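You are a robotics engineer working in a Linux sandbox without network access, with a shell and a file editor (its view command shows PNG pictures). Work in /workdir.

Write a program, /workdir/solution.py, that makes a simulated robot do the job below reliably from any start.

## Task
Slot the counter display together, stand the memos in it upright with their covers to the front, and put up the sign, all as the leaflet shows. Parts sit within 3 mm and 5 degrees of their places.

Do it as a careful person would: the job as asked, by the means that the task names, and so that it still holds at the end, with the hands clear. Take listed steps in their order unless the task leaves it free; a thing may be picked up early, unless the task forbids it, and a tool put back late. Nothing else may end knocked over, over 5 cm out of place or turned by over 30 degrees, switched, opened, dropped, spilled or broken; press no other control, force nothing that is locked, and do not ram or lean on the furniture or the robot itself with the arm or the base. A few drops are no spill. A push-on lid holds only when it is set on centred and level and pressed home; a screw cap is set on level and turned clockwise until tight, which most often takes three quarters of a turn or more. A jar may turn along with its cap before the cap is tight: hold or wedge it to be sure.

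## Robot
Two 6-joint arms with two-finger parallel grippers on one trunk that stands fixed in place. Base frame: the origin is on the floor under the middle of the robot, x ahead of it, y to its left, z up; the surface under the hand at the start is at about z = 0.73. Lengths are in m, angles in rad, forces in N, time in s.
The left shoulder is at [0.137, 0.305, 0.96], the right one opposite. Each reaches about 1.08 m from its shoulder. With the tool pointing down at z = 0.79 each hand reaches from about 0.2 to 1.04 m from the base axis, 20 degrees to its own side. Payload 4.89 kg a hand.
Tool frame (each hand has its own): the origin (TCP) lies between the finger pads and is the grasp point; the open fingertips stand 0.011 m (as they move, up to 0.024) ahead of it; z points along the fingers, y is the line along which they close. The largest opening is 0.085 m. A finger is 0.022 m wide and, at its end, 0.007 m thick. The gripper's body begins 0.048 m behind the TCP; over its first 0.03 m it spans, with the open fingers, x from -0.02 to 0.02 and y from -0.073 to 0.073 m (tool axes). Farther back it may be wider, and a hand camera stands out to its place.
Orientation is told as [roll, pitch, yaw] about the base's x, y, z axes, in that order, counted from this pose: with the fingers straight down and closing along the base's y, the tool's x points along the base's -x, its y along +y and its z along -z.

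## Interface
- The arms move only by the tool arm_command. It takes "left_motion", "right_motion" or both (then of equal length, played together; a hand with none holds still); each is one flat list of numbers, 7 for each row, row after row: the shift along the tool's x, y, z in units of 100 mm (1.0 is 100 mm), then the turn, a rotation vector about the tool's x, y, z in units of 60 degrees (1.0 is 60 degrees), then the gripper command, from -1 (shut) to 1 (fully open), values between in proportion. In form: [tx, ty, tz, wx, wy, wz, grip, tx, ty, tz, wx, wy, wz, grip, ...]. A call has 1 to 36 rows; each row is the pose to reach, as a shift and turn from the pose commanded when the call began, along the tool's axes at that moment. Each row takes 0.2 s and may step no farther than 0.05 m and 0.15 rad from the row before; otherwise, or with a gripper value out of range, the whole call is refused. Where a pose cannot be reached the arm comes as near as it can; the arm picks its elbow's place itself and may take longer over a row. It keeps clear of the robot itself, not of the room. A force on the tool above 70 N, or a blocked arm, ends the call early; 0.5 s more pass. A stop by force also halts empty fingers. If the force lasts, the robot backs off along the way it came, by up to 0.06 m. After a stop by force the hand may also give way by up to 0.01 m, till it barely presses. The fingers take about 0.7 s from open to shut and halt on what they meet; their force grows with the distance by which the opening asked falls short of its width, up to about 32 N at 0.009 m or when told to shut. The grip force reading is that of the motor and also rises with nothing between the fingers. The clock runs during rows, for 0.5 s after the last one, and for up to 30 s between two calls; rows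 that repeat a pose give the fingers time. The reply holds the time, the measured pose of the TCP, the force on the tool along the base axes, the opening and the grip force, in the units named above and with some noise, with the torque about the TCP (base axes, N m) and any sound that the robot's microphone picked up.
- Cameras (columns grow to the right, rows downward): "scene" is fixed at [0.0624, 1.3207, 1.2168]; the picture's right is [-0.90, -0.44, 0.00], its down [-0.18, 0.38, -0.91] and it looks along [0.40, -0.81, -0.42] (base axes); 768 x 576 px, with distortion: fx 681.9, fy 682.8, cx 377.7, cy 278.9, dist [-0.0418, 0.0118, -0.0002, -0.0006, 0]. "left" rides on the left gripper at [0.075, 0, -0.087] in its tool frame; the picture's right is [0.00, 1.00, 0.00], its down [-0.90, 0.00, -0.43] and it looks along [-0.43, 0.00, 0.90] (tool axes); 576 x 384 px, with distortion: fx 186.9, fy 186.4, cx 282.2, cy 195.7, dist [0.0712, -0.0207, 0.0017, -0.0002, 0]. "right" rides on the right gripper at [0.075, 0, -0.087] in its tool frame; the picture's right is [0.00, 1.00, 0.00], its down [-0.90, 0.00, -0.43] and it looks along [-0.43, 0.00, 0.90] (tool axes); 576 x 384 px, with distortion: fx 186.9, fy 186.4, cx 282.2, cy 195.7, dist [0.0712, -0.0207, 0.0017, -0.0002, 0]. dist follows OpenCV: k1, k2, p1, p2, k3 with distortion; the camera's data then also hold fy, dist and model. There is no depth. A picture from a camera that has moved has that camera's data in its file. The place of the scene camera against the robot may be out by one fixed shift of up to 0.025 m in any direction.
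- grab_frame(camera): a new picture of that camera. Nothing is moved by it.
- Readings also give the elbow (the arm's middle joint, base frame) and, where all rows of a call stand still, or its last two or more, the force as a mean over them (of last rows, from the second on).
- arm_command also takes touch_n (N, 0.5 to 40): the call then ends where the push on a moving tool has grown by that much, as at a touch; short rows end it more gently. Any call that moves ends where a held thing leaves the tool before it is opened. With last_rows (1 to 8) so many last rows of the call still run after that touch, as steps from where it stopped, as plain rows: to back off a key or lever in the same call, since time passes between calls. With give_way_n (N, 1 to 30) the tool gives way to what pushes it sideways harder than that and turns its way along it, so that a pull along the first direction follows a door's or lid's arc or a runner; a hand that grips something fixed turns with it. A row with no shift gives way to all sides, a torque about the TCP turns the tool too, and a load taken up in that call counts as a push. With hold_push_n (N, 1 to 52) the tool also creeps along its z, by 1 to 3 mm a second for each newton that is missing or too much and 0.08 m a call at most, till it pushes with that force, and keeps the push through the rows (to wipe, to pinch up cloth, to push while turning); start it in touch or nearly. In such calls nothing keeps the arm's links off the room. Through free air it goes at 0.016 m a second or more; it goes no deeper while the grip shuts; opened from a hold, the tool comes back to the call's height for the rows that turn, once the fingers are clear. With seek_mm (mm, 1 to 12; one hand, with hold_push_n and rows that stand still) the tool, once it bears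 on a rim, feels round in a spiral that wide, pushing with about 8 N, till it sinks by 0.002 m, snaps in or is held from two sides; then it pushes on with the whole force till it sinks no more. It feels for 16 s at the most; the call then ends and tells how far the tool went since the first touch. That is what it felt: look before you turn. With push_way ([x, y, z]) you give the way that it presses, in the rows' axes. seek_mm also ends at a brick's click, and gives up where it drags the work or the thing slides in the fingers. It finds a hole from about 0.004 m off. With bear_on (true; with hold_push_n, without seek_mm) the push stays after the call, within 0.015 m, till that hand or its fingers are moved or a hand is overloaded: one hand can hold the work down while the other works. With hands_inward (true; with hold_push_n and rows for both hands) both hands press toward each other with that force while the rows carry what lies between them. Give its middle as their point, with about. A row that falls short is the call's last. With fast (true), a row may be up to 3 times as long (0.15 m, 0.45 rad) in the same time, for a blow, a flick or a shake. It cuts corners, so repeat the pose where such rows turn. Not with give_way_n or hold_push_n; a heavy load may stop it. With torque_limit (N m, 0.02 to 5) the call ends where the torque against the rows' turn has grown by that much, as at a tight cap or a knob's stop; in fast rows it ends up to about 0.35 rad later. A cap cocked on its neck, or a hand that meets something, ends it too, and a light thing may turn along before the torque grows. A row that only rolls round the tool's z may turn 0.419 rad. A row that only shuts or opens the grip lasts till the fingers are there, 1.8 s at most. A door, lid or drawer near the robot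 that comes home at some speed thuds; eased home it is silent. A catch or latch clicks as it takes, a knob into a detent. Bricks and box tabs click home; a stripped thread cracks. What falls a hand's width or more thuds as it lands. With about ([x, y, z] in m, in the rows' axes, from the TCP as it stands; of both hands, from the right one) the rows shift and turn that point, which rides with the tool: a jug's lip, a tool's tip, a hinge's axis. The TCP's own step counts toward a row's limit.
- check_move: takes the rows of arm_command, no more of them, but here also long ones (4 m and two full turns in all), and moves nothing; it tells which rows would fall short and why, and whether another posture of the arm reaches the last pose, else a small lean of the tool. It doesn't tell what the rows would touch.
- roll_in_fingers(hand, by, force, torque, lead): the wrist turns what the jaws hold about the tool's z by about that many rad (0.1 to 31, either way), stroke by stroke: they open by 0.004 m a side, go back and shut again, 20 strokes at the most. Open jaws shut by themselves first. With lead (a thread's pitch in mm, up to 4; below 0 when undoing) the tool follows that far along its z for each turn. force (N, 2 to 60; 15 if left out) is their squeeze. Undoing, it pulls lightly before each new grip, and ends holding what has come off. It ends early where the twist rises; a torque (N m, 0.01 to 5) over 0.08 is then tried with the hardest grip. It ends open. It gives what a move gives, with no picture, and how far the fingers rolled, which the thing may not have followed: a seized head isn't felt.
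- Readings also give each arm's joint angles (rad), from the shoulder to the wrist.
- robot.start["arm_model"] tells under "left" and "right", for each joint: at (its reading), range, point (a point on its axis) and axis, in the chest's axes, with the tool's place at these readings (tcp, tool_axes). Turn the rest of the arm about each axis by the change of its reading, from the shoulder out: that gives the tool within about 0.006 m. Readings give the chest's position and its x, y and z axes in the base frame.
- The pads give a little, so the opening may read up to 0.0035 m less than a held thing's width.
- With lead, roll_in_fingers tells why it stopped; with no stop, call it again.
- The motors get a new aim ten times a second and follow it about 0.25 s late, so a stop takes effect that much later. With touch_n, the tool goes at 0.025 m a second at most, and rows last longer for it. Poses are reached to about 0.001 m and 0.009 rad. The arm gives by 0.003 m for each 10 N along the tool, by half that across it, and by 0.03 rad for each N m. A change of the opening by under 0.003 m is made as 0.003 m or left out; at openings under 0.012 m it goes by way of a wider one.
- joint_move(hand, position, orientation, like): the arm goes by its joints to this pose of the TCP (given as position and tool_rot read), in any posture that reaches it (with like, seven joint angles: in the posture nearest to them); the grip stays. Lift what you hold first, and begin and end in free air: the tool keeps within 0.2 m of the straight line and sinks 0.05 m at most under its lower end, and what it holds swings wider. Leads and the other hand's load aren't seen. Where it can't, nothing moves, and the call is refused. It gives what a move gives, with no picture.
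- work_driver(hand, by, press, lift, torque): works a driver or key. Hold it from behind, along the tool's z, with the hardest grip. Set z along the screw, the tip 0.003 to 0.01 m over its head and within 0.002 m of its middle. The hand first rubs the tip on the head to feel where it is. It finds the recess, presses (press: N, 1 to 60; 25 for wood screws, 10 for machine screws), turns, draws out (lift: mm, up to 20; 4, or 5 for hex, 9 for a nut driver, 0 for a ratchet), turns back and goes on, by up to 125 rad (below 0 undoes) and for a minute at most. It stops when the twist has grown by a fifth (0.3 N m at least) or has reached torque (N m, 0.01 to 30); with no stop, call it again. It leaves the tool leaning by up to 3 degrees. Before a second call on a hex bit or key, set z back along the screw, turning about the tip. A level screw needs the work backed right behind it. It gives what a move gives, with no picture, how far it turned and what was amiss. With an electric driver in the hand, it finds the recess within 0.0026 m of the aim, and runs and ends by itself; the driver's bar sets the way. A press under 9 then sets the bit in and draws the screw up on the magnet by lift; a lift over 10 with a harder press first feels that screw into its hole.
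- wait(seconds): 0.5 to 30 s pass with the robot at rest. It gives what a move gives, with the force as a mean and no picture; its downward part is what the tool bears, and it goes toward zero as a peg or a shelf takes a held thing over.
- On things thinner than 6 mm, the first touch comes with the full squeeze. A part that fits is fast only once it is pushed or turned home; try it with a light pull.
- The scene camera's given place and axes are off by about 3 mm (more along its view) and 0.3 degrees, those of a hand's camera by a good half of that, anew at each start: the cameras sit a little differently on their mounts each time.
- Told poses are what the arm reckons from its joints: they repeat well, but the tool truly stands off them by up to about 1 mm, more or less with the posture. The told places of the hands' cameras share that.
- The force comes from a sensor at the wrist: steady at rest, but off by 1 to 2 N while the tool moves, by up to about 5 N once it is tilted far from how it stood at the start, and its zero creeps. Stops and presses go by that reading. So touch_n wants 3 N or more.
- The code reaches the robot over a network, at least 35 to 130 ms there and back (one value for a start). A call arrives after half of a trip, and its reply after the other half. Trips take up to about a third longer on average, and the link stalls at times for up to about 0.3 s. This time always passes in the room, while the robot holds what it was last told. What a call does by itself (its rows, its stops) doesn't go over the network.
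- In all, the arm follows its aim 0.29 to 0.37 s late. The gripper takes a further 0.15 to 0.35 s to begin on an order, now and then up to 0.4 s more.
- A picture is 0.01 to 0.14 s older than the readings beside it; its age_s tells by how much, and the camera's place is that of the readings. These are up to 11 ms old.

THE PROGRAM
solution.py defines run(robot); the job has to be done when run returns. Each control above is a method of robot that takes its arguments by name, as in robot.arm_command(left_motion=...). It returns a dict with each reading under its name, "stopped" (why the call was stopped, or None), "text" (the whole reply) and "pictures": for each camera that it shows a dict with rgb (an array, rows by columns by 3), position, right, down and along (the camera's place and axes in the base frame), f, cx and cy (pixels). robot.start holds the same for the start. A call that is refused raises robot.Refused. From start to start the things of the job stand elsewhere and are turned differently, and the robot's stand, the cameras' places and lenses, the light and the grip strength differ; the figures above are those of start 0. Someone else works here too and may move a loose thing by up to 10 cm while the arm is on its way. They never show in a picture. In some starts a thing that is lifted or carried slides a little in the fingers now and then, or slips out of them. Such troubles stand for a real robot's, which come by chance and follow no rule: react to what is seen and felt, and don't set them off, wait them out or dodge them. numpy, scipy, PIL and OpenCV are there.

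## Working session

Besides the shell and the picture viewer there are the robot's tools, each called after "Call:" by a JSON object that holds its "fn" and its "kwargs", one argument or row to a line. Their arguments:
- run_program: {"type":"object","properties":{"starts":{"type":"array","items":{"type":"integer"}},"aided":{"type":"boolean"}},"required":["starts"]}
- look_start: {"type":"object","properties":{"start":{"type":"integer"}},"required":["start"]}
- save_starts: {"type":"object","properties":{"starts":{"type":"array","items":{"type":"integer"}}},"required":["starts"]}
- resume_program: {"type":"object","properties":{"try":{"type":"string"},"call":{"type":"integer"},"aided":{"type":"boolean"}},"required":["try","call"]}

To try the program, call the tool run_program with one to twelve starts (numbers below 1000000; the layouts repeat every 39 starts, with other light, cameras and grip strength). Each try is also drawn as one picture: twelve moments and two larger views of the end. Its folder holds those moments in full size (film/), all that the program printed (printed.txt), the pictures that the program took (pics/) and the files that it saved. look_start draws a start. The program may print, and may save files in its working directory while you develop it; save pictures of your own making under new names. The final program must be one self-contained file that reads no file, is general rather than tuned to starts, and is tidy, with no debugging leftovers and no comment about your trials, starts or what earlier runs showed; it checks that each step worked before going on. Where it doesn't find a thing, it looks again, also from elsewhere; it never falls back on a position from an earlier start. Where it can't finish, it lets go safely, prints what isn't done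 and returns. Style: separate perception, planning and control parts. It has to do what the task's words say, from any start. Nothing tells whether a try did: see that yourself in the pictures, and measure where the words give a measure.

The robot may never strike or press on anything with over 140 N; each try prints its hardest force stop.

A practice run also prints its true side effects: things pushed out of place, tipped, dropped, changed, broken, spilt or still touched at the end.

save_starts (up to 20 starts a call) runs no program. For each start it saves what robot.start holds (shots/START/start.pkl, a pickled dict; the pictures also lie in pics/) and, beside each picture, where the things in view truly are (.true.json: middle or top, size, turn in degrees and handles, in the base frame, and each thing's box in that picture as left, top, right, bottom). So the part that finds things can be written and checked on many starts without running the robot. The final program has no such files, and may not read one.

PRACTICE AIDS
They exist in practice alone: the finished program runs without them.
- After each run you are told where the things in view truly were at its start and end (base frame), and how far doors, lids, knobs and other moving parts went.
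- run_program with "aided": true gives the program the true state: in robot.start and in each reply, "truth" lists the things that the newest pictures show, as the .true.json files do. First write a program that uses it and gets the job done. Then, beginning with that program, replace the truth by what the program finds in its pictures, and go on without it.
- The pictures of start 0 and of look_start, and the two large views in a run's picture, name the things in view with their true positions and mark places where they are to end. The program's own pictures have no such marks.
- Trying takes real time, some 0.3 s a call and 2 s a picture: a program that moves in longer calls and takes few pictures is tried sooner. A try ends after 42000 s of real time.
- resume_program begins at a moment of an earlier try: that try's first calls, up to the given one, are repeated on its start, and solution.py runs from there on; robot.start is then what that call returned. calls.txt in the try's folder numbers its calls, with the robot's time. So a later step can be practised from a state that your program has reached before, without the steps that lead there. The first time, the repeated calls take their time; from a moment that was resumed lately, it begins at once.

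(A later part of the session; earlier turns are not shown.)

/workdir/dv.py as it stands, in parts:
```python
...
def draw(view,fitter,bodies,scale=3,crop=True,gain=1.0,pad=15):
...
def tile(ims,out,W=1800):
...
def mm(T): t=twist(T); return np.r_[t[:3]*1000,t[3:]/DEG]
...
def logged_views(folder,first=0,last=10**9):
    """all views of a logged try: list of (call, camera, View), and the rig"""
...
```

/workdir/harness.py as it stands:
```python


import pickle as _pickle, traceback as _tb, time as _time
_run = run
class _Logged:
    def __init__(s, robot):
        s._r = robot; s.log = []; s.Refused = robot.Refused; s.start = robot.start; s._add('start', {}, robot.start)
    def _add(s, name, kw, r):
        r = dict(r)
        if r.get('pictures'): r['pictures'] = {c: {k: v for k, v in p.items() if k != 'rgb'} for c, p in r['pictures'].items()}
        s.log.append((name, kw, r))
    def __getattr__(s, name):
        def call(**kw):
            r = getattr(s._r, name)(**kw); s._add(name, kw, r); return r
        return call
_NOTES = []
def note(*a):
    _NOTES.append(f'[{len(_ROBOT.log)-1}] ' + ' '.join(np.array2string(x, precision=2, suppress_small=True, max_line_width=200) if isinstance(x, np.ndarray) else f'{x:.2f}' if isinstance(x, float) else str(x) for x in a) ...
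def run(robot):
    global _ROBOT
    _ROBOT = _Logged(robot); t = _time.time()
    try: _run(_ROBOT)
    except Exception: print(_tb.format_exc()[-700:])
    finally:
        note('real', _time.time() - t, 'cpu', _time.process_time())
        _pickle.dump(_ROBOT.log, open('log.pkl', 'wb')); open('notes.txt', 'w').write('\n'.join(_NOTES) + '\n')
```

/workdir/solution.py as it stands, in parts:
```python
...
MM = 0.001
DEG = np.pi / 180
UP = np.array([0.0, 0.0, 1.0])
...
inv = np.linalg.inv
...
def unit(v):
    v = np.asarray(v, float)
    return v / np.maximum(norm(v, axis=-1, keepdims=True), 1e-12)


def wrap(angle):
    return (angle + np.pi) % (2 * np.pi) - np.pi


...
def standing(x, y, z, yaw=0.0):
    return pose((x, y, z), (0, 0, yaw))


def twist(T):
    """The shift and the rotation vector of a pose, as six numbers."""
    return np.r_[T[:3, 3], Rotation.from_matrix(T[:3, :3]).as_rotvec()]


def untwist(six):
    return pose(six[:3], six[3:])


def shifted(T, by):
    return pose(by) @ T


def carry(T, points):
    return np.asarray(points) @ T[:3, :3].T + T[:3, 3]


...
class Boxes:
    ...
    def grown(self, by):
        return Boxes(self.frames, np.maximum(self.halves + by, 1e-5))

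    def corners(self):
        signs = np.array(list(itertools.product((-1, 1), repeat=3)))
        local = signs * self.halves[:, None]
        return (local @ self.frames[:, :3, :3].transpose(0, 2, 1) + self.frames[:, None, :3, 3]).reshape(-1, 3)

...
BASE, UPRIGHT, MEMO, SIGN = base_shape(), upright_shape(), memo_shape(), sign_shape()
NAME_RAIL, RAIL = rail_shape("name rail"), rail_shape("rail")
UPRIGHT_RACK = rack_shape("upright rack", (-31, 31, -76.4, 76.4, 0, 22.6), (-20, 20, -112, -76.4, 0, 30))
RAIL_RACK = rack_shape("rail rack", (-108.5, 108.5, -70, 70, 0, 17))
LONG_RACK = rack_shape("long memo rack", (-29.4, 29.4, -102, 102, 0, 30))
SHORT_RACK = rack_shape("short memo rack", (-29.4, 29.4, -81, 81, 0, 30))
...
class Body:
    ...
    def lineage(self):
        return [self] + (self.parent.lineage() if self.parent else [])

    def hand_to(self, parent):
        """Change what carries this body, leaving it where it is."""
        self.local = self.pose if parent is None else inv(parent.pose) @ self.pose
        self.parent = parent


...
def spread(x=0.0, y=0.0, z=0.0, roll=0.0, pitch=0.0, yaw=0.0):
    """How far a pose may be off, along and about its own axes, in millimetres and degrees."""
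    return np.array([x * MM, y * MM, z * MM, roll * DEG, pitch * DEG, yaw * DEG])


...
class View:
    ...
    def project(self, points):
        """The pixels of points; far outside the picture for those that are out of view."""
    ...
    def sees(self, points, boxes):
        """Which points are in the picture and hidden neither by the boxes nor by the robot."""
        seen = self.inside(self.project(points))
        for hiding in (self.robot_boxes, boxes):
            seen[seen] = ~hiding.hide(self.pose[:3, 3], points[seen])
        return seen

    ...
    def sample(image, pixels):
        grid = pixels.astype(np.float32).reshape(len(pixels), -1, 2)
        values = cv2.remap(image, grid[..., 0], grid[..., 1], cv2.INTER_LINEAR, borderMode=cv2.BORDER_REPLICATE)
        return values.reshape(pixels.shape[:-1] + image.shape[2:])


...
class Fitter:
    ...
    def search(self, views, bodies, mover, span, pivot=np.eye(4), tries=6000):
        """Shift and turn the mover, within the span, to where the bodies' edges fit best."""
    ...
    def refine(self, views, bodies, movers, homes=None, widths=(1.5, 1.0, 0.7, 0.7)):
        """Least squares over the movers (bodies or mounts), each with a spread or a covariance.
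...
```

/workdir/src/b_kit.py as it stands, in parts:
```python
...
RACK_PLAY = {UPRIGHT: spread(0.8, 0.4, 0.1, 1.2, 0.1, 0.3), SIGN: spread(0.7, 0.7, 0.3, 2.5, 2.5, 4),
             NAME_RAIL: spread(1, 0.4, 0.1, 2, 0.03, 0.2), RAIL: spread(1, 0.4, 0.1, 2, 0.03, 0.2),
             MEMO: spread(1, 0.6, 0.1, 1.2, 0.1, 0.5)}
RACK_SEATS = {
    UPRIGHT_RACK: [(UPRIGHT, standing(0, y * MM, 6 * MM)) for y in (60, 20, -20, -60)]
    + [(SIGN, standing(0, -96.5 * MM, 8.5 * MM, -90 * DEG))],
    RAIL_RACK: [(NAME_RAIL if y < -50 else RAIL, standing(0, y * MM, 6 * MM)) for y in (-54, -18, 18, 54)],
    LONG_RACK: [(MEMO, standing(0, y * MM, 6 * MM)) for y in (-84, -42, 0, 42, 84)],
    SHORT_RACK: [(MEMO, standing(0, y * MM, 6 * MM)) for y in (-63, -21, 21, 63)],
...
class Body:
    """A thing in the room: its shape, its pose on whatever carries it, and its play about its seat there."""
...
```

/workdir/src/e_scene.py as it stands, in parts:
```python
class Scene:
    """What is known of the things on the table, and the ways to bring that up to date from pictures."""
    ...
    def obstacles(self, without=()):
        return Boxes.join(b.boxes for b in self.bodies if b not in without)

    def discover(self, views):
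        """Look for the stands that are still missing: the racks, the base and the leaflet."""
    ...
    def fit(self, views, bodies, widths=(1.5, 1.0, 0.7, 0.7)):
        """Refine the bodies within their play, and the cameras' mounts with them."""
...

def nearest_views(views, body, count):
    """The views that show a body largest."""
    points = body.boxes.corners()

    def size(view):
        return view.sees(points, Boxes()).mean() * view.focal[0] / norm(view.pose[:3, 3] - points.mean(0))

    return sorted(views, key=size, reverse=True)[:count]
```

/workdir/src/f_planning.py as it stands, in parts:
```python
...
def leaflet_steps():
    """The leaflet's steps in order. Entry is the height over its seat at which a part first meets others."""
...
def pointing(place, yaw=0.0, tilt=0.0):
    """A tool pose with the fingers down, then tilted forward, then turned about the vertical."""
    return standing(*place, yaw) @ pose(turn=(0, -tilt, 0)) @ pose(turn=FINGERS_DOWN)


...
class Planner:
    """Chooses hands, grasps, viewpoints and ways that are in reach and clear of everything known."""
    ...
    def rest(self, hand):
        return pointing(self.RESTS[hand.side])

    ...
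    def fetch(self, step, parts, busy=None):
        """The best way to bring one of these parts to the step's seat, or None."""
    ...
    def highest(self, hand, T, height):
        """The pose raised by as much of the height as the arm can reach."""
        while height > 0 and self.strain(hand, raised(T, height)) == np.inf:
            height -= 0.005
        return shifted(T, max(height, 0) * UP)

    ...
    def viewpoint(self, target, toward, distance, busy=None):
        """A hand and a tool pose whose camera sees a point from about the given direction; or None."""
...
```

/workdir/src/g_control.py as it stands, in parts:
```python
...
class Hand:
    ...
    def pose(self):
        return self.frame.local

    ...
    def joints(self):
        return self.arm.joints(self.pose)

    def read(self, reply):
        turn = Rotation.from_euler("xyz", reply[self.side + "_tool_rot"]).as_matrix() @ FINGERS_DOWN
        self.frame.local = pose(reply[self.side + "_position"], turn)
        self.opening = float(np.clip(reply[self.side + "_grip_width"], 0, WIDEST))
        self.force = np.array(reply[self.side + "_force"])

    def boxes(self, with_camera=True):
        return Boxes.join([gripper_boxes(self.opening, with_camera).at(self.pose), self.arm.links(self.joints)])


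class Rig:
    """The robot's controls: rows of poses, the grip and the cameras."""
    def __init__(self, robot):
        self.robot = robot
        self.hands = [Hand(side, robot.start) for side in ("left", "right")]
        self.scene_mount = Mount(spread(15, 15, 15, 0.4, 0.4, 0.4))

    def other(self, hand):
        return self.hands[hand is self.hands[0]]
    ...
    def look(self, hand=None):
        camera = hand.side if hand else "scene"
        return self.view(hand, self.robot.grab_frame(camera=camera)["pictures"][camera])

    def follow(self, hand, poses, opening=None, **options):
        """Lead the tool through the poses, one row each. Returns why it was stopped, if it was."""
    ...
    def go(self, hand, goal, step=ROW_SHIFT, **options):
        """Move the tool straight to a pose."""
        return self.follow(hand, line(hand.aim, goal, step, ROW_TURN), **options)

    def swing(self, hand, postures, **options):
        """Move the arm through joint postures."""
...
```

```bash
cd /workdir
python3 - <<'E'
s=open('src/e_scene.py').read()
a=s.index('def nearest_views')
s=s[:a].rstrip('\n')+'''

    def track(self, views, root, span=spread(4, 4, 0, 0, 0, 1.2)):
        """Bring a stand and what it carries up to date. False if the views do not show it where it was."""
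        group, before = self.group(root), root.local
        self.fitter.search(views, group, root, span, tries=2500)
        self.fitter.refine(views, group, {root: self.ON_TABLE}, widths=(1.5, 1.0))
        match = self.fitter.match(views, group)
        if match.share < self.BORNE_OUT:
            note('lost', root.shape.name, match.share, match.count)
            root.local = before
            return False
        self.fit(views, group)
        note('track', root.shape.name, match.share, self.fitter.match(views, group).share, match.count, mm(inv(before) @ root.local)[[0, 1, 5]], 'mount', mm(views[0].mount.local))
        return True

    def align_camera(self, view):
        """Find how the scene camera truly stands, from the things whose places are known."""
        self.fitter.search([view], self.bodies, view.mount, spread(30, 30, 30))
        view.mount.doubt = self.fitter.refine([view], self.bodies, {view.mount: view.mount.doubt},
                                              widths=(2, 1.5, 1, 0.7, 0.7))[view.mount]
        note('scene camera', mm(view.mount.local), *self.fitter.match([view], self.bodies))

    def face_hues(self, views, body, xs, side, zs):
        """For each view that faces it, a patch of one face of a part (x by z), not a number where hidden."""
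        depth = side * (body.shape.boxes.halves[0, 1] / MM + 0.2)
        points = carry(body.pose, np.array(list(itertools.product(xs, [depth], zs))) * MM)
        for view in views:
            if side * body.pose[:3, 1] @ unit(view.pose[:3, 3] - points.mean(0)) > 0.15:
                hues = view.sample(view.hues, view.project(points))
                hues[~view.sees(points, self.obstacles([body]).grown(0.002))] = np.nan
                yield hues.reshape(len(xs), len(zs), 3)

    def read_memos(self, views):
        """Give each memo its colour, and turn it so that its spiral is where the pictures show one."""
        memos = [b for b in self.bodies if b.shape is MEMO]
        angles = []
        for memo in memos:
            patches = [p.reshape(-1, 3) for side in (-1, 1)
                       for p in self.face_hues(views, memo, range(-24, 25, 6), side, range(84, 123, 4))]
            _, red, yellow = np.nanmedian(np.concatenate(patches + [np.full((1, 3), 0.0)]), 0)
            angles.append(wrap(np.arctan2(yellow, red) - 70 * DEG))
            ripples = [[], []]
            for end, side in itertools.product((0, 1), (-1, 1)):
                xs = np.arange(33, 41.) * (2 * end - 1)
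                for patch in self.face_hues(views, memo, xs, side, np.arange(60, 121.)):
                    ripples[end] += [abs(patch[:, 3:, 0] - patch[:, :-3, 0]).ravel()]
            left, right = (np.nanmean(np.concatenate(r + [np.zeros(1)])) for r in ripples)
            note('memo', angles[-1] / DEG + 70, np.hypot(red, yellow), left, right)
            if right > left:
                memo.seat, memo.local = (T @ standing(0, 0, 0, np.pi) for T in (memo.seat, memo.local))
        for rank, k in enumerate(np.argsort(angles)):
            memos[k].colour = ("purple", "orange", "teal")[rank * 3 // len(memos)]

    def read_name_rail(self, views):
        """Turn the name rail so that its front is the face with the lettering."""
        rail = next(b for b in self.bodies if b.shape is NAME_RAIL)
        lettering = []
        for side in (-1, 1):
            patches = list(self.face_hues(views, rail, range(-38, 39, 2), side, range(16, 34, 2)))
            lettering.append(max([np.nanstd(p[..., 0]) for p in patches if np.isfinite(p).mean() > 0.5], default=np.nan))
        note('lettering', *lettering)


'''+s[a:]
s=s.replace("    AREA = ","    BORNE_OUT = 0.45\n    AREA = ")
open('src/e_scene.py','w').write(s)
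s=open('src/g_control.py').read()
s=s.rstrip('\n')+'''

    def grip(self, hand, opening):
        """Open or shut the fingers where the hand is."""
        self.follow(hand, [hand.aim] * 4, opening)

    def settle(self, hand, goal, misfit, tries=8):
        """Bring the tool so near a pose that the misfit of its reading is under 1.

        The arm comes to rest on a coarse grid of poses, so the aim is varied a little from try to try.
        """
        self.go(hand, goal, 0.02)
        bias = np.zeros(6)
        for k in range(tries):
            if misfit(hand.pose) < 1 + 0.15 * k:
                break
            bias += 0.5 * twist(inv(hand.pose) @ goal)
            self.go(hand, goal @ untwist(bias + self.dither.uniform(-1, 1, 6) * spread(0.7, 0.3, 0, 0.15, 0.1, 0.1)))
        note('settle', k, misfit(hand.pose))

    def lower(self, hand, depth, touch):
        """Let the tool straight down until it meets something. Returns whether it did."""
        return bool(self.go(hand, shifted(hand.aim, -depth * UP), 0.01, touch_n=touch))


'''
s=s.replace("0.4, 0.4, 0.4))\n","0.4, 0.4, 0.4))\n        self.dither = np.random.default_rng(0)\n")
open('src/g_control.py','w').write(s)
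s=open('harness.py').read()
s+='''def mm(T): t = twist(T); return np.r_[t[:3] * 1000, t[3:] / DEG]
'''
open('harness.py','w').write(s)
E
cat > src/h_job.py <<'E'
class Trouble(Exception):
    """A move or a check did not go as planned."""


class Job:
    """Works through the leaflet's steps: look, plan, move, check."""

    SCAN = (("right", 0.42, -0.28, 5), ("right", 0.62, -0.14, 15), ("right", 0.42, 0.06, 5),
            ("left", 0.36, 0.58, 5), ("left", 0.54, 0.60, 0), ("left", 0.64, 0.20, 20), ("left", 0.45, 0.28, 0))
    HIGH = 1.16
    HELD_PLAY = spread(1.5, 0.15, 1.5, 0.2, 1.5, 0.2)
    SEAT_PLAY = {UPRIGHT: spread(0.4, 0.3, 0.5, 0.5, 0.2, 0.3), SIGN: spread(0.4, 0.4, 1, 1, 1, 3),
                 NAME_RAIL: spread(0.4, 0.4, 0.5, 1, 0.1, 0.1), RAIL: spread(0.4, 0.4, 0.5, 1, 0.1, 0.1),
                 MEMO: spread(1, 2, 0.3, 3, 0.2, 1)}
    SLACK = {UPRIGHT: (0.6, 0.2), SIGN: (0.4, 0.4), NAME_RAIL: (0.6, 0.7), RAIL: (0.6, 0.7), MEMO: (0.6, 1.0)}

    def __init__(self, robot):
        self.rig, self.scene = Rig(robot), Scene()
        self.planner = Planner(self.scene, self.rig.hands)
        self.busy = None
        self.placed = {}

    def travel(self, hand, goal):
        if self.busy not in (None, hand):
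            self.travel(self.busy, self.planner.rest(self.busy))
        self.busy = hand
        route = self.planner.route(hand, goal)
        if route is None:
            raise Trouble("there is no free way for the arm")
        if self.rig.swing(hand, route):
            raise Trouble("the arm was stopped on its way")

    def look_from(self, target, toward, distance=0.3):
        found = self.planner.viewpoint(target, toward, distance, self.busy)
        if found is None:
            return []
        self.travel(*found)
        return [self.rig.look(found[0])]

    def survey(self):
        rig, scene = self.rig, self.scene
        hands = {hand.side: hand for hand in rig.hands}
        views = [rig.view(hand, rig.robot.start["pictures"][hand.side]) for hand in rig.hands]
        for hand in rig.hands:
            rig.go(hand, shifted(hand.aim, (self.HIGH - hand.aim[2, 3]) * UP))
        for hand in rig.hands[::-1]:
            rig.swing(hand, [hand.arm.joints(self.planner.rest(hand))])
        for side, x, y, tilt in self.SCAN:
            self.travel(hands[side], pointing((x, y, self.HIGH), tilt=tilt * DEG))
            views.append(rig.look(hands[side]))
        if not scene.discover(views):
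            raise Trouble("not all things were found")
        scene.fit(views, scene.bodies)
        close = []
        for shape in (SHORT_RACK, LONG_RACK, UPRIGHT_RACK, BASE, RAIL_RACK):
            root, near = scene.stands[shape], []
            for toward in ((0.15, -0.6, 1), (-0.15, 0.6, 1)):
                near += self.look_from(carry(root.pose, (0, 0, 0.06)), root.pose[:3, :3] @ toward)
            scene.track(near, root, spread(15, 5, 0, 0, 0, 2))
            close += near
        scene.read_memos(close)
        scene.read_name_rail(close)
        scene.fit(close, scene.bodies)
        for b in scene.bodies:
            note(b.shape.name, b.colour, mm(inv(b.seat) @ b.local) if b.parent else mm(b.local), *scene.fitter.match(close, [b]))
        scene.align_camera(rig.look())

    def take(self, plan):
        rig, scene, hand, part = self.rig, self.scene, plan.hand, plan.part
        how = HANDLING[part.shape]
        hand.asked = how.approach * MM
        top = part.boxes.corners()[:, 2].max()
        self.travel(hand, self.planner.highest(hand, part.pose @ plan.grasp, 0.925 - top))
        scene.track([rig.look(hand)], part.parent)
        if hand.pose[2, 3] - (part.pose @ plan.grasp)[2, 3] > 0.075:
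            rig.go(hand, shifted(part.pose @ plan.grasp, 0.04 * UP), touch_n=6)
            scene.track([rig.look(hand)], part.parent)
        upright = part.parent.pose @ part.seat
        lean = twist(inv(upright) @ part.pose)
        note('lean', lean / ([MM] * 3 + [DEG] * 3))
        crest = (0, 0, part.shape.boxes.corners()[:, 2].max())
        upright = shifted(upright, carry(part.pose, crest) - carry(upright, crest))
        goal = upright @ plan.grasp
        rig.go(hand, shifted(goal, 0.035 * UP))
        if rig.go(hand, goal, 0.01, touch_n=5):
            raise Trouble("the fingers met something")
        rig.grip(hand, 0)
        note('gripped', hand.opening * 1000, hand.force)
        held = twist(plan.grasp @ inv(hand.pose) @ part.pose) * (1, 0, 1, 0, 1, 0)
        part.parent, part.play = hand.frame, self.HELD_PLAY
        part.local = part.seat = inv(plan.grasp) @ untwist(held)
        hand.load = part
        stop = rig.go(hand, shifted(hand.aim, 0.034 * UP), 0.012)
        note('lifted', stop, hand.opening * 1000, hand.force)

    def aim_at_seat(self, plan, with_scene):
        rig, scene, hand, part = self.rig, self.scene, plan.hand, plan.part
        base = scene.stands[BASE]
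        views = [rig.look(hand)]
        scene.track(views, base)
        if with_scene:
            views.append(rig.look())
        before = scene.fitter.match(views[:1], [part])
        doubts = scene.fit(views, scene.group(base) + [part])
        note('held', before.share, *scene.fitter.match(views[:1], [part]), *scene.fitter.match(views[1:], [part]), mm(plan.grasp @ part.local), np.sqrt(np.diag(doubts[part])) / ([MM] * 3 + [DEG] * 3), hand.opening * 1000)
        return base.pose @ plan.seat

    def set_in(self, plan, step):
        rig, scene, hand, part = self.rig, self.scene, plan.hand, plan.part
        base = scene.stands[BASE]
        seat = base.pose @ plan.seat
        over = max(step.entry + 0.03, scene.obstacles([b for b in scene.bodies if base not in b.lineage()]).corners()[:, 2].max() + 0.02 - seat[2, 3])
        self.travel(hand, self.planner.highest(hand, seat @ inv(part.local), over))
        seat = self.aim_at_seat(plan, True)
        rig.go(hand, shifted(seat @ inv(part.local), (step.entry + 0.004) * UP), 0.01, touch_n=5)
        seat = self.aim_at_seat(plan, False)
        width = part.shape.boxes.halves[0, 0] if part.shape is not UPRIGHT else 0.036
        foot = np.array([[-width, 0, 0], [width, 0, 0]])
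        slack = np.array(self.SLACK[part.shape]) * MM
        for dx, dy in ((0, 0), (0, 2), (0, -2), (2, 0), (-2, 0), (0, 4), (0, -4), (2, 2), (2, -2), (-2, 2), (-2, -2)):
            aimed = seat @ pose((dx * slack[0], dy * slack[1], 0))

            def misfit(tool):
                return (abs(carry(inv(aimed) @ tool @ part.local, foot) - foot)[:, :2] / slack).max()

            rig.settle(hand, shifted(aimed @ inv(part.local), (step.entry + 0.003) * UP), misfit)
            height = (inv(seat) @ part.pose)[2, 3]
            met = rig.lower(hand, height - plan.early + (0.004 if not plan.early else 0), 5)
            off = mm(inv(seat) @ part.pose)
            note('lowered', dx, dy, met, off, hand.force)
            if off[2] < plan.early / MM + 3:
                break
            rig.go(hand, shifted(hand.aim, (step.entry + 0.003 - off[2] * MM) * UP), 0.01)
        else:
            raise Trouble("the part does not go in")
        part.hand_to(base, self.SEAT_PLAY[part.shape], plan.seat)
        part.local, hand.load = plan.seat, None
        rig.grip(hand, HANDLING[part.shape].release * MM)
        rig.go(hand, shifted(hand.aim, 0.04 * UP), 0.015)
        views = [rig.look(hand), rig.look()]
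        scene.fit(views, scene.group(base))
        note('placed', mm(inv(part.seat) @ part.local), *scene.fitter.match(views[:1], [part]), *scene.fitter.match(views[1:], [part]))
        if part.shape is not MEMO:
            how = HANDLING[part.shape]
            rig.grip(hand, 0)
            met = rig.lower(hand, 0.05, 10)
            note('pressed', met, mm(inv(seat @ plan.grasp) @ hand.pose), hand.force)
            rig.go(hand, shifted(hand.aim, 0.025 * UP), 0.015)

    def do(self):
        self.survey()
        base = self.scene.stands[BASE]
        for step in leaflet_steps():
            parts = [b for b in self.scene.bodies if b.shape is step.shape and b.colour == step.colour and b.parent is not base]
            plan = self.planner.fetch(step, parts, self.busy)
            note('==', step.name, plan.hand.side, mm(plan.grasp), plan.early * 1000)
            self.take(plan)
            self.set_in(plan, step)
        self.look_from(carry(base.pose, (0, 0, 0.1)), base.pose[:3, :3] @ (0, -0.8, 1))
        self.travel(self.busy, self.planner.rest(self.busy))
        self.rig.look()


def run(robot):
    Job(robot).do()
E
cat > build.sh <<'E'
#!/bin/sh
# dev build (with notes and log); "final" strips the note lines and the harness
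cd /workdir
if [ "$1" = final ]; then cat src/[a-z]_*.py | grep -v '^ *note(' > solution.py; else cat src/[a-z]_*.py harness.py > solution.py; fi
python3 -m py_compile solution.py && wc -l solution.py
E
chmod +x build.sh; ./build.sh
```

```text
1390 solution.py
```

Call:
{"fn": "run_program", "kwargs": {
  "starts": [10],
  "aided": true
}}

```text
start 10: the program ran to its end; ended at 183 s after 125 calls; force stops 0; side effects: w show upright0 is still touched; picture: runs/009_start10/film.png
truly, at the start (base frame, m): display base middle [0.516, 0.52, 0.766], turned -121.0 degrees; slotted upright middle [0.327, 0.602, 0.789], turned -87.0 degrees; slotted upright middle [0.329, 0.562, 0.789], turned -87.0 degrees; slotted upright middle [0.331, 0.522, 0.789], turned -87.0 degrees; slotted upright middle [0.333, 0.482, 0.789], turned -87.0 degrees; name rail middle [0.519, 0.791, 0.756], turned -12.0 degrees; slotted rail middle [0.526, 0.826, 0.756], turned -12.0 degrees; slotted rail middle [0.534, 0.861, 0.756], turned -12.0 degrees; slotted rail middle [0.542, 0.896, 0.756], turned -12.0 degrees; pocket memo middle [0.539, 0.273, 0.799], turned -100.0 degrees; pocket memo middle [0.404, 0.148, 0.799], turned -101.0 degrees; pocket memo middle [0.457, 0.287, 0.799], turned -100.0 degrees; pocket memo middle [0.486, 0.132, 0.799], turned -101.0 degrees; pocket memo middle [0.415, 0.294, 0.799], turned -100.0 degrees; pocket memo middle [0.581, 0.265, 0.799], turned -100.0 degrees; pocket memo middle [0.445, 0.14, 0.799], turned -101.0 degrees
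truly, at the end (base frame, m): display base middle [0.516, 0.52, 0.766], turned -120.0 degrees; slotted upright middle [0.583, 0.633, 0.86], turned -121.0 degrees; slotted upright middle [0.329, 0.562, 0.789], turned -87.0 degrees; slotted upright middle [0.331, 0.522, 0.789], turned -87.0 degrees; slotted upright middle [0.333, 0.482, 0.789], turned -87.0 degrees; name rail middle [0.519, 0.791, 0.756], turned -12.0 degrees; slotted rail middle [0.526, 0.826, 0.756], turned -12.0 degrees; slotted rail middle [0.534, 0.861, 0.756], turned -12.0 degrees; slotted rail middle [0.542, 0.896, 0.756], turned -12.0 degrees; pocket memo middle [0.539, 0.273, 0.799], turned -100.0 degrees; pocket memo middle [0.404, 0.148, 0.799], turned -101.0 degrees; pocket memo middle [0.457, 0.287, 0.799], turned -100.0 degrees; pocket memo middle [0.486, 0.132, 0.799], turned -101.0 degrees; pocket memo middle [0.415, 0.294, 0.799], turned -100.0 degrees; pocket memo middle [0.581, 0.265, 0.799], turned -100.0 degrees; pocket memo middle [0.445, 0.14, 0.799], turned -101.0 degrees
Traceback (most recent call last):
  File "solution.py", line 1385, in run
    try: _run(_ROBOT)
         ~~~~^^^^^^^^
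  File "solution.py", line 1363, in run
    Job(robot).do()
    ~~~~~~~~~~~~~^^
  File "solution.py", line 1356, in do
    self.set_in(plan, step)
    ~~~~~~~~~~~^^^^^^^^^^^^
  File "solution.py", line 1333, in set_in
    raise Trouble("the part does not go in")
<run_path>.Trouble: the part does not go in
```

```bash
cd /workdir && grep -v ' place ' runs/009_start10/notes.txt | cut -c1-190
```

```text
[23] track short memo rack 0.76 0.81 738 [-0.95  0.03 -0.11] mount [-1.18 -0.78 -0.43  0.18  0.03  0.06]
[27] track long memo rack 0.83 0.85 844 [-3.47  0.01  0.61] mount [-1.13 -1.13  0.37  0.12  0.12 -0.04]
[31] track upright rack 0.65 0.71 1746 [0.17 0.55 0.25] mount [-0.86 -0.62 -0.4   0.08  0.13 -0.05]
[35] track base 0.79 0.80 1137 [-0.45  0.06  0.08] mount [-0.61 -0.75 -1.3   0.04  0.1  -0.02]
[39] track rail rack 0.72 0.74 1559 [0.2  0.51 0.21] mount [-0.81 -1.12 -0.63  0.06  0.09 -0.02]
[39] memo -52.19 0.63 0.02 0.10
[39] memo 53.29 0.87 0.02 0.13
[39] memo -57.26 0.54 0.03 0.12
[39] memo -74.95 0.47 0.03 0.13
[39] memo 205.03 0.65 0.02 0.14
[39] memo 208.69 1.13 0.02 0.09
[39] memo 58.37 1.01 0.02 0.13
[39] memo 64.95 0.66 0.02 0.14
[39] memo 206.01 0.64 0.02 0.12
[39] lettering 0.32428488 0.054598197
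[39] rail rack None [530.4  843.62 730.     0.    -0.   -12.24] 0.66 499
[39] name rail None [-0.02  0.26 -0.01 -0.27  0.01 -0.06] 0.69 986
[39] rail None [ 0.26  0.23  0.22  0.28 -0.01  0.  ] 0.75 824
[39] rail None [ 0.37  0.28  0.23  0.41 -0.02 -0.01] 0.75 817
[39] rail None [ 0.08  0.16  0.12  0.42 -0.03  0.04] 0.68 785
[39] long memo rack None [497.31 277.38 730.     0.     0.    81.02] 0.48 301
[39] memo purple [ 1.1   0.3   0.12  0.19  0.11 -1.22] 0.55 508
[39] memo orange [ 3.61 -1.06  0.18 -0.34  0.02 -0.86] 0.55 496
[39] memo purple [ 2.71  1.09  0.31  0.52 -0.1  -0.29] 0.54 506
[39] memo purple [ 1.24  1.1   0.33  0.45 -0.05 -0.93] 0.49 569
[39] memo teal [ 0.45  0.23  0.27 -0.03  0.01 -0.71] 0.51 470
[39] short memo rack None [465.39 135.95 730.     0.    -0.    78.56] 0.74 234
[39] memo teal [ 3.41 -3.08 -0.01 -1.42  0.02  0.14] 0.56 377
[39] memo orange [ 5.68  0.53  0.22  0.16  0.05 -0.03] 0.53 334
[39] memo orange [ 5.63  0.64  0.31  0.15  0.05 -0.07] 0.53 339
[39] memo teal [ 5.23  0.57  0.24  0.03  0.1  -0.21] 0.61 429
[39] upright rack None [329.85 543.73 730.     0.    -0.     2.85] 0.65 481
[39] upright None [-0.14 -0.06  0.18  1.26 -0.02 -0.1 ] 0.71 810
[39] upright None [-0.27  0.19  0.07  1.28  0.02 -0.31] 0.72 689
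[39] upright None [-0.15  0.03  0.11  1.37 -0.01 -0.17] 0.72 658
[39] upright None [ 0.01 -0.05  0.07  1.4  -0.05 -0.05] 0.73 649
[39] sign None [1.23 0.42 0.43 0.24 2.96 0.31] 0.71 423
[39] base None [ 516.49  519.65  730.     -0.      0.   -120.56] 0.77 5255
[39] leaflet None [680.49 444.66 730.     0.     0.   -89.52] 0.41 645
[40] scene camera [  5.47   7.29 -14.5   -0.01   0.41  -0.08] 0.82 1768
[40] == upright 1 left [ 19.     0.   101.85   0.   180.     0.  ] 0.00
[42] track upright rack 0.65 0.66 967 [-0.24 -0.24  0.05] mount [-0.55 -1.06 -0.96  0.02  0.02  0.09]
[44] track upright rack 0.67 0.67 907 [ 0.11 -0.03  0.08] mount [-0.55 -1.15 -0.74  0.02  0.    0.08]
[44] lean [ 0.48 -0.34  0.01  1.14  0.02 -0.01]
[47] gripped 4.00 [ 0.3  0.9 -0.8]
[48] lifted None 4.00 [ 0.3 -0.5 -1.1]
[50] track base 0.78 0.79 784 [-0.12  0.48  0.03] mount [-0.55 -1.19 -0.76 -0.12  0.02  0.09]
[51] held 0.41 0.78 95 0.79 148 [-0.84  0.08  0.72  0.09 -0.19 -0.09] [0.5  0.14 0.24 0.11 0.26 0.14] 4.00
[53] track base 0.79 0.79 774 [-0.2   0.3  -0.01] mount [-1.25 -1.43 -1.03 -0.27  0.02  0.15]
[53] held 0.77 0.82 95 0.00 0 [-0.44  0.03  1.01  0.06 -0.29 -0.07] [0.66 0.14 0.52 0.12 0.42 0.17] 4.00
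[59] settle 5 1.14
[60] lowered 0 0 True [ 0.22  0.25 45.62  0.06 -0.11  0.05] [-0.1 -0.4 -4. ]
[70] settle 7 1.03
[71] lowered 0 2 True [-0.57  0.25 53.56  0.06  0.    0.05] [-0.2  0.2 -4.3]
[73] settle 0 0.58
[74] lowered 0 -2 True [ 0.56 -0.13 61.62  0.06 -0.11  0.05] [ 0.1  0.  -3.2]
[81] settle 5 1.13
[82] lowered 2 0 True [ 1.88  0.17 69.52  0.06 -0.11  0.1 ] [ 0.1  0.2 -0.5]
[84] settle 0 0.74
[85] lowered -2 0 True [-1.57 -0.24 56.16  0.06  0.    0.1 ] [-0.9  0.1 -5. ]
[90] settle 3 1.11
[91] lowered 0 4 True [ 0.6   0.19 57.74 -0.06 -0.06  0.11] [ 0.2 -1.  -3.9]
[99] settle 6 1.85
[100] lowered 0 -4 True [-0.9  -0.2  51.46  0.06  0.    0.1 ] [ 0.5 -0.2 -4.5]
[106] settle 4 1.48
[107] lowered 2 2 True [ 1.02 -0.05 61.74 -0.   -0.06  0.16] [-0.4 -0.8 -4.7]
[110] settle 1 1.10
[111] lowered 2 -2 True [ 1.47  0.02 60.84  0.29 -0.06 -0.18] [ 0.7 -0.6 -3.3]
[120] settle 7 0.99
[121] lowered -2 2 True [-2.55  0.1  52.08  0.06  0.34 -0.18] [-1.2 -0.9 -4.7]
[123] settle 0 0.85
[124] lowered -2 -2 True [-0.46 -0.03 54.93  0.06 -0.4  -0.18] [ 0.1  0.2 -4.2]
[125] real 216.32 cpu 23.00
```

```bash
cd /workdir && cat > t2.py <<'E'
from dv import *
V,rig=logged_views('runs/009_start10'); rig.hands[0].mount.local=untwist(np.array([-.8,-1.1,-.6,.06,.09,0])*([MM]*3+[DEG]*3))
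D={k:v for k,c,v in V if k}; print([(k,c) for k,c,v in V])
S=Scene(); r=Body(SHORT_RACK,standing(.4654,.136,.73,-101.4*DEG)); S.bodies+=[r]+[Body(p,seat,r,RACK_PLAY[p]) for p,seat in RACK_SEATS[SHORT_RACK]]
vs=[D[21],D[23]]
S.fitter.search(vs,[r],r,spread(6,6,0,0,0,2)); S.fitter.refine(vs,[r],{r:S.ON_TABLE}); print(mm(r.local),S.fitter.match(vs,[r]))
for b in S.bodies[1:]:
    out=[]
    for d in np.arange(-8,8.1,1):
        b.local=b.seat@pose((d*MM,0,0)); S.fitter.refine(vs,[b],{b:spread(.01,1,.1,1,.1,.5)}); out.append(S.fitter.match(vs,[b]).share)
    print(np.array(out)); b.local=b.seat@pose(((np.argmax(out)-8)*MM,0,0)); S.fitter.refine(vs,[b],{b:b.play})
ims=[draw(v,S.fitter,S.bodies,3) for v in vs]
ims+=[cv2.resize(D[53].rgb[...,::-1],None,fx=1.3,fy=1.3,interpolation=cv2.INTER_CUBIC)]
tile(ims,'v/a.jpg',1700)
E
sed -i 's/D\[53\]/D[max(D)]/' t2.py; python3 t2.py
```

```text
[(0, 'scene'), (0, 'right'), (0, 'left'), (6, 'right'), (8, 'right'), (10, 'right'), (13, 'left'), (15, 'left'), (17, 'left'), (19, 'left'), (21, 'left'), (23, 'left'), (25, 'left'), (27, 'left'), (29, 'left'), (31, 'left'), (33, 'left'), (35, 'left'), (37, 'left'), (39, 'left'), (40, 'scene'), (42, 'left'), (44, 'left'), (50, 'left'), (51, 'scene'), (53, 'left')]
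[ 465.38  135.78  730.     -0.      0.   -101.42] Match(share=np.float64(0.7400601489543476), count=68)
[0.4  0.44 0.5  0.57 0.58 0.59 0.68 0.81 0.89 0.84 0.73 0.5  0.51 0.53 0.55 0.53 0.45]
[0.42 0.49 0.53 0.59 0.61 0.59 0.69 0.82 0.83 0.79 0.67 0.5  0.47 0.49 0.51 0.49 0.42]
[0.45 0.46 0.56 0.6  0.6  0.55 0.75 0.78 0.77 0.74 0.62 0.48 0.45 0.47 0.48 0.46 0.42]
[0.36 0.39 0.5  0.57 0.59 0.56 0.75 0.78 0.76 0.7  0.57 0.53 0.47 0.4  0.41 0.4  0.33]
```

View /workdir/v/a.jpg

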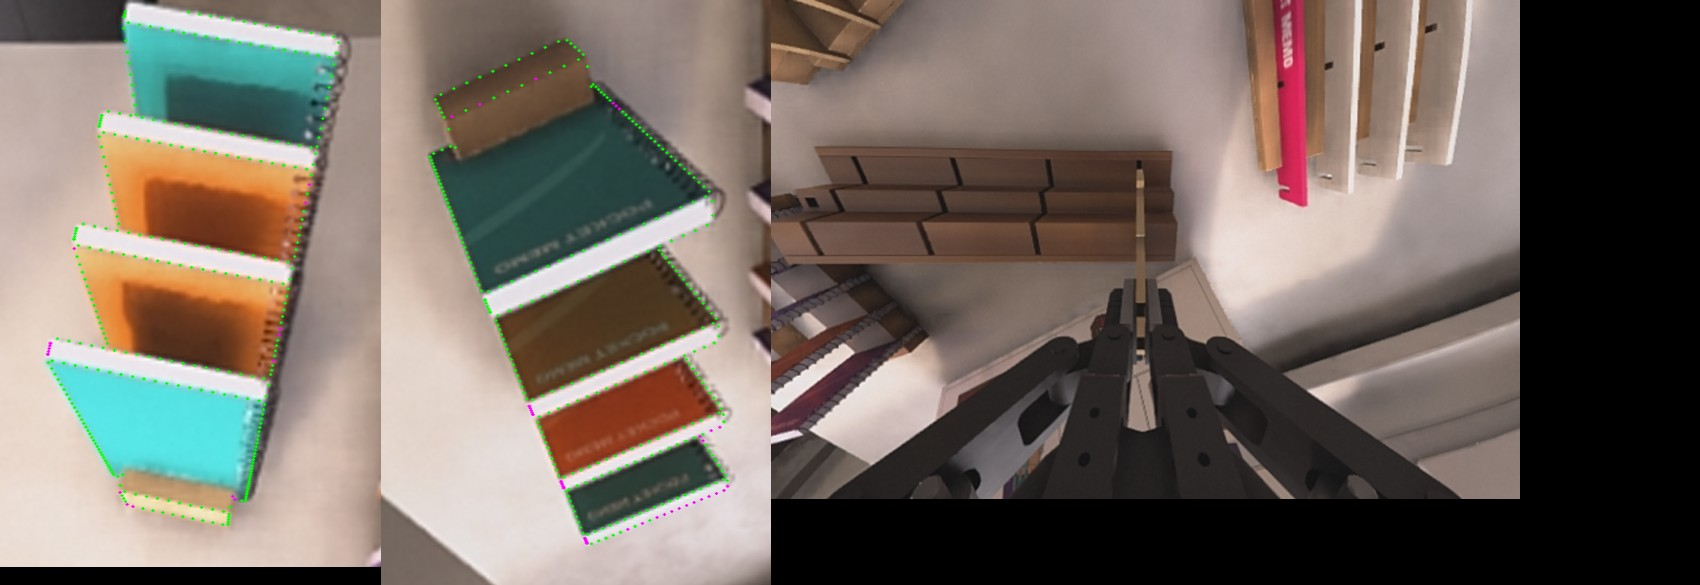

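```bash
cd /workdir && python3 - <<'E'
s=open('src/e_scene.py').read()
s=s.replace('''            if right > left:
                memo.seat, memo.local = (T @ standing(0, 0, 0, np.pi) for T in (memo.seat, memo.local))
''','''            memo.seat = memo.local = memo.seat @ standing(0, 0, 0, np.pi * (right > left))
        for shape in (LONG_RACK, SHORT_RACK):
            self.track(nearest_views(views, self.stands[shape], 4), self.stands[shape], spread(7, 2, 0, 0, 0, 1))
''')
open('src/e_scene.py','w').write(s)
s=open('src/h_job.py').read()
a=s.index("            height = (inv(seat) @ part.pose)[2, 3]"); b=s.index("        else:\n            raise Trouble(\"the part does")
s=s[:a]+'''            met = rig.lower(hand, 0.009, 6)
            off = mm(inv(seat) @ part.pose)
            note('entered', dx, dy, met, off, hand.force)
            if off[2] < step.entry / MM - 3:
                prof = []
                while True:
                    height = (inv(seat) @ part.pose)[2, 3] - plan.early
                    if plan.early and height < 0.001 or height < -0.006: break
                    met = rig.lower(hand, min(0.008 if height > 0.012 else 0.003, height if plan.early else 1), 20)
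                    off = mm(inv(seat) @ part.pose); prof.append('%.1f:%.0f%s' % (off[2], -hand.force[2] if 0 else hand.force[2], '!' * met))
                    if met or abs(hand.force[2]) > 18: break
                note('profile', *prof, off, hand.force)
                if off[2] < plan.early / MM + 3:
                    break
            rig.go(hand, shifted(hand.aim, (step.entry + 0.003 - off[2] * MM) * UP), 0.01)
'''+s[b:]
s=s.replace("UPRIGHT: (0.6, 0.2), SIGN: (0.4, 0.4), NAME_RAIL: (0.6, 0.7), RAIL: (0.6, 0.7), MEMO: (0.6, 1.0)","UPRIGHT: (0.7, 0.4), SIGN: (0.5, 0.5), NAME_RAIL: (0.7, 0.8), RAIL: (0.7, 0.8), MEMO: (0.7, 1.0)")
s=s.replace("met = rig.lower(hand, 0.05, 10)","met = rig.lower(hand, 0.05 + plan.early, 18)")
open('src/h_job.py','w').write(s)
E
./build.sh
```

```text
1399 solution.py
```

Call:
{"fn": "run_program", "kwargs": {
  "starts": [10],
  "aided": true
}}

```text
start 10: the program ran to its end; ended at 881 s after 663 calls; force stops 0; side effects: w show rack0 tipped; picture: runs/010_start10/film.png
truly, at the start (base frame, m): display base middle [0.516, 0.52, 0.766], turned -121.0 degrees; slotted upright middle [0.327, 0.602, 0.789], turned -87.0 degrees; slotted upright middle [0.329, 0.562, 0.789], turned -87.0 degrees; slotted upright middle [0.331, 0.522, 0.789], turned -87.0 degrees; slotted upright middle [0.333, 0.482, 0.789], turned -87.0 degrees; name rail middle [0.519, 0.791, 0.756], turned -12.0 degrees; slotted rail middle [0.526, 0.826, 0.756], turned -12.0 degrees; slotted rail middle [0.534, 0.861, 0.756], turned -12.0 degrees; slotted rail middle [0.542, 0.896, 0.756], turned -12.0 degrees; pocket memo middle [0.539, 0.273, 0.799], turned -100.0 degrees; pocket memo middle [0.404, 0.148, 0.799],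 turned -101.0 degrees; pocket memo middle [0.457, 0.287, 0.799], turned -100.0 degrees; pocket memo middle [0.486, 0.132, 0.799], turned -101.0 degrees; pocket memo middle [0.415, 0.294, 0.799], turned -100.0 degrees; pocket memo middle [0.581, 0.265, 0.799], turned -100.0 degrees; pocket memo middle [0.445, 0.14, 0.799], turned -101.0 degrees
truly, at the end (base frame, m): display base middle [0.519, 0.522, 0.766], turned -120.0 degrees; slotted upright middle [0.585, 0.636, 0.787], turned -120.0 degrees; slotted upright middle [0.541, 0.56, 0.787], turned -120.0 degrees; slotted upright middle [0.497, 0.485, 0.787], turned -120.0 degrees; name rail middle [0.494, 0.537, 0.762], turned -120.0 degrees; slotted rail middle [0.544, 0.508, 0.822], turned -120.0 degrees; slotted rail middle [0.527, 0.518, 0.822], turned -120.0 degrees; slotted rail middle [0.511, 0.526, 0.806], turned -121.0 degrees; pocket memo middle [0.548, 0.609, 0.805], turned -120.0 degrees; pocket memo middle [0.542, 0.508, 0.865], turned -120.0 degrees; pocket memo middle [0.461, 0.455, 0.806], turned -121.0 degrees; pocket memo middle [0.564, 0.599, 0.835], turned -121.0 degrees; pocket memo middle [0.506, 0.532, 0.806], turned -121.0 degrees; pocket memo middle [0.499, 0.434, 0.865], turned -120.0 degrees; pocket memo middle [0.579, 0.59, 0.865], turned -121.0 degrees; pocket memo middle [0.519, 0.524, 0.835], turned -121.0 degrees
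```

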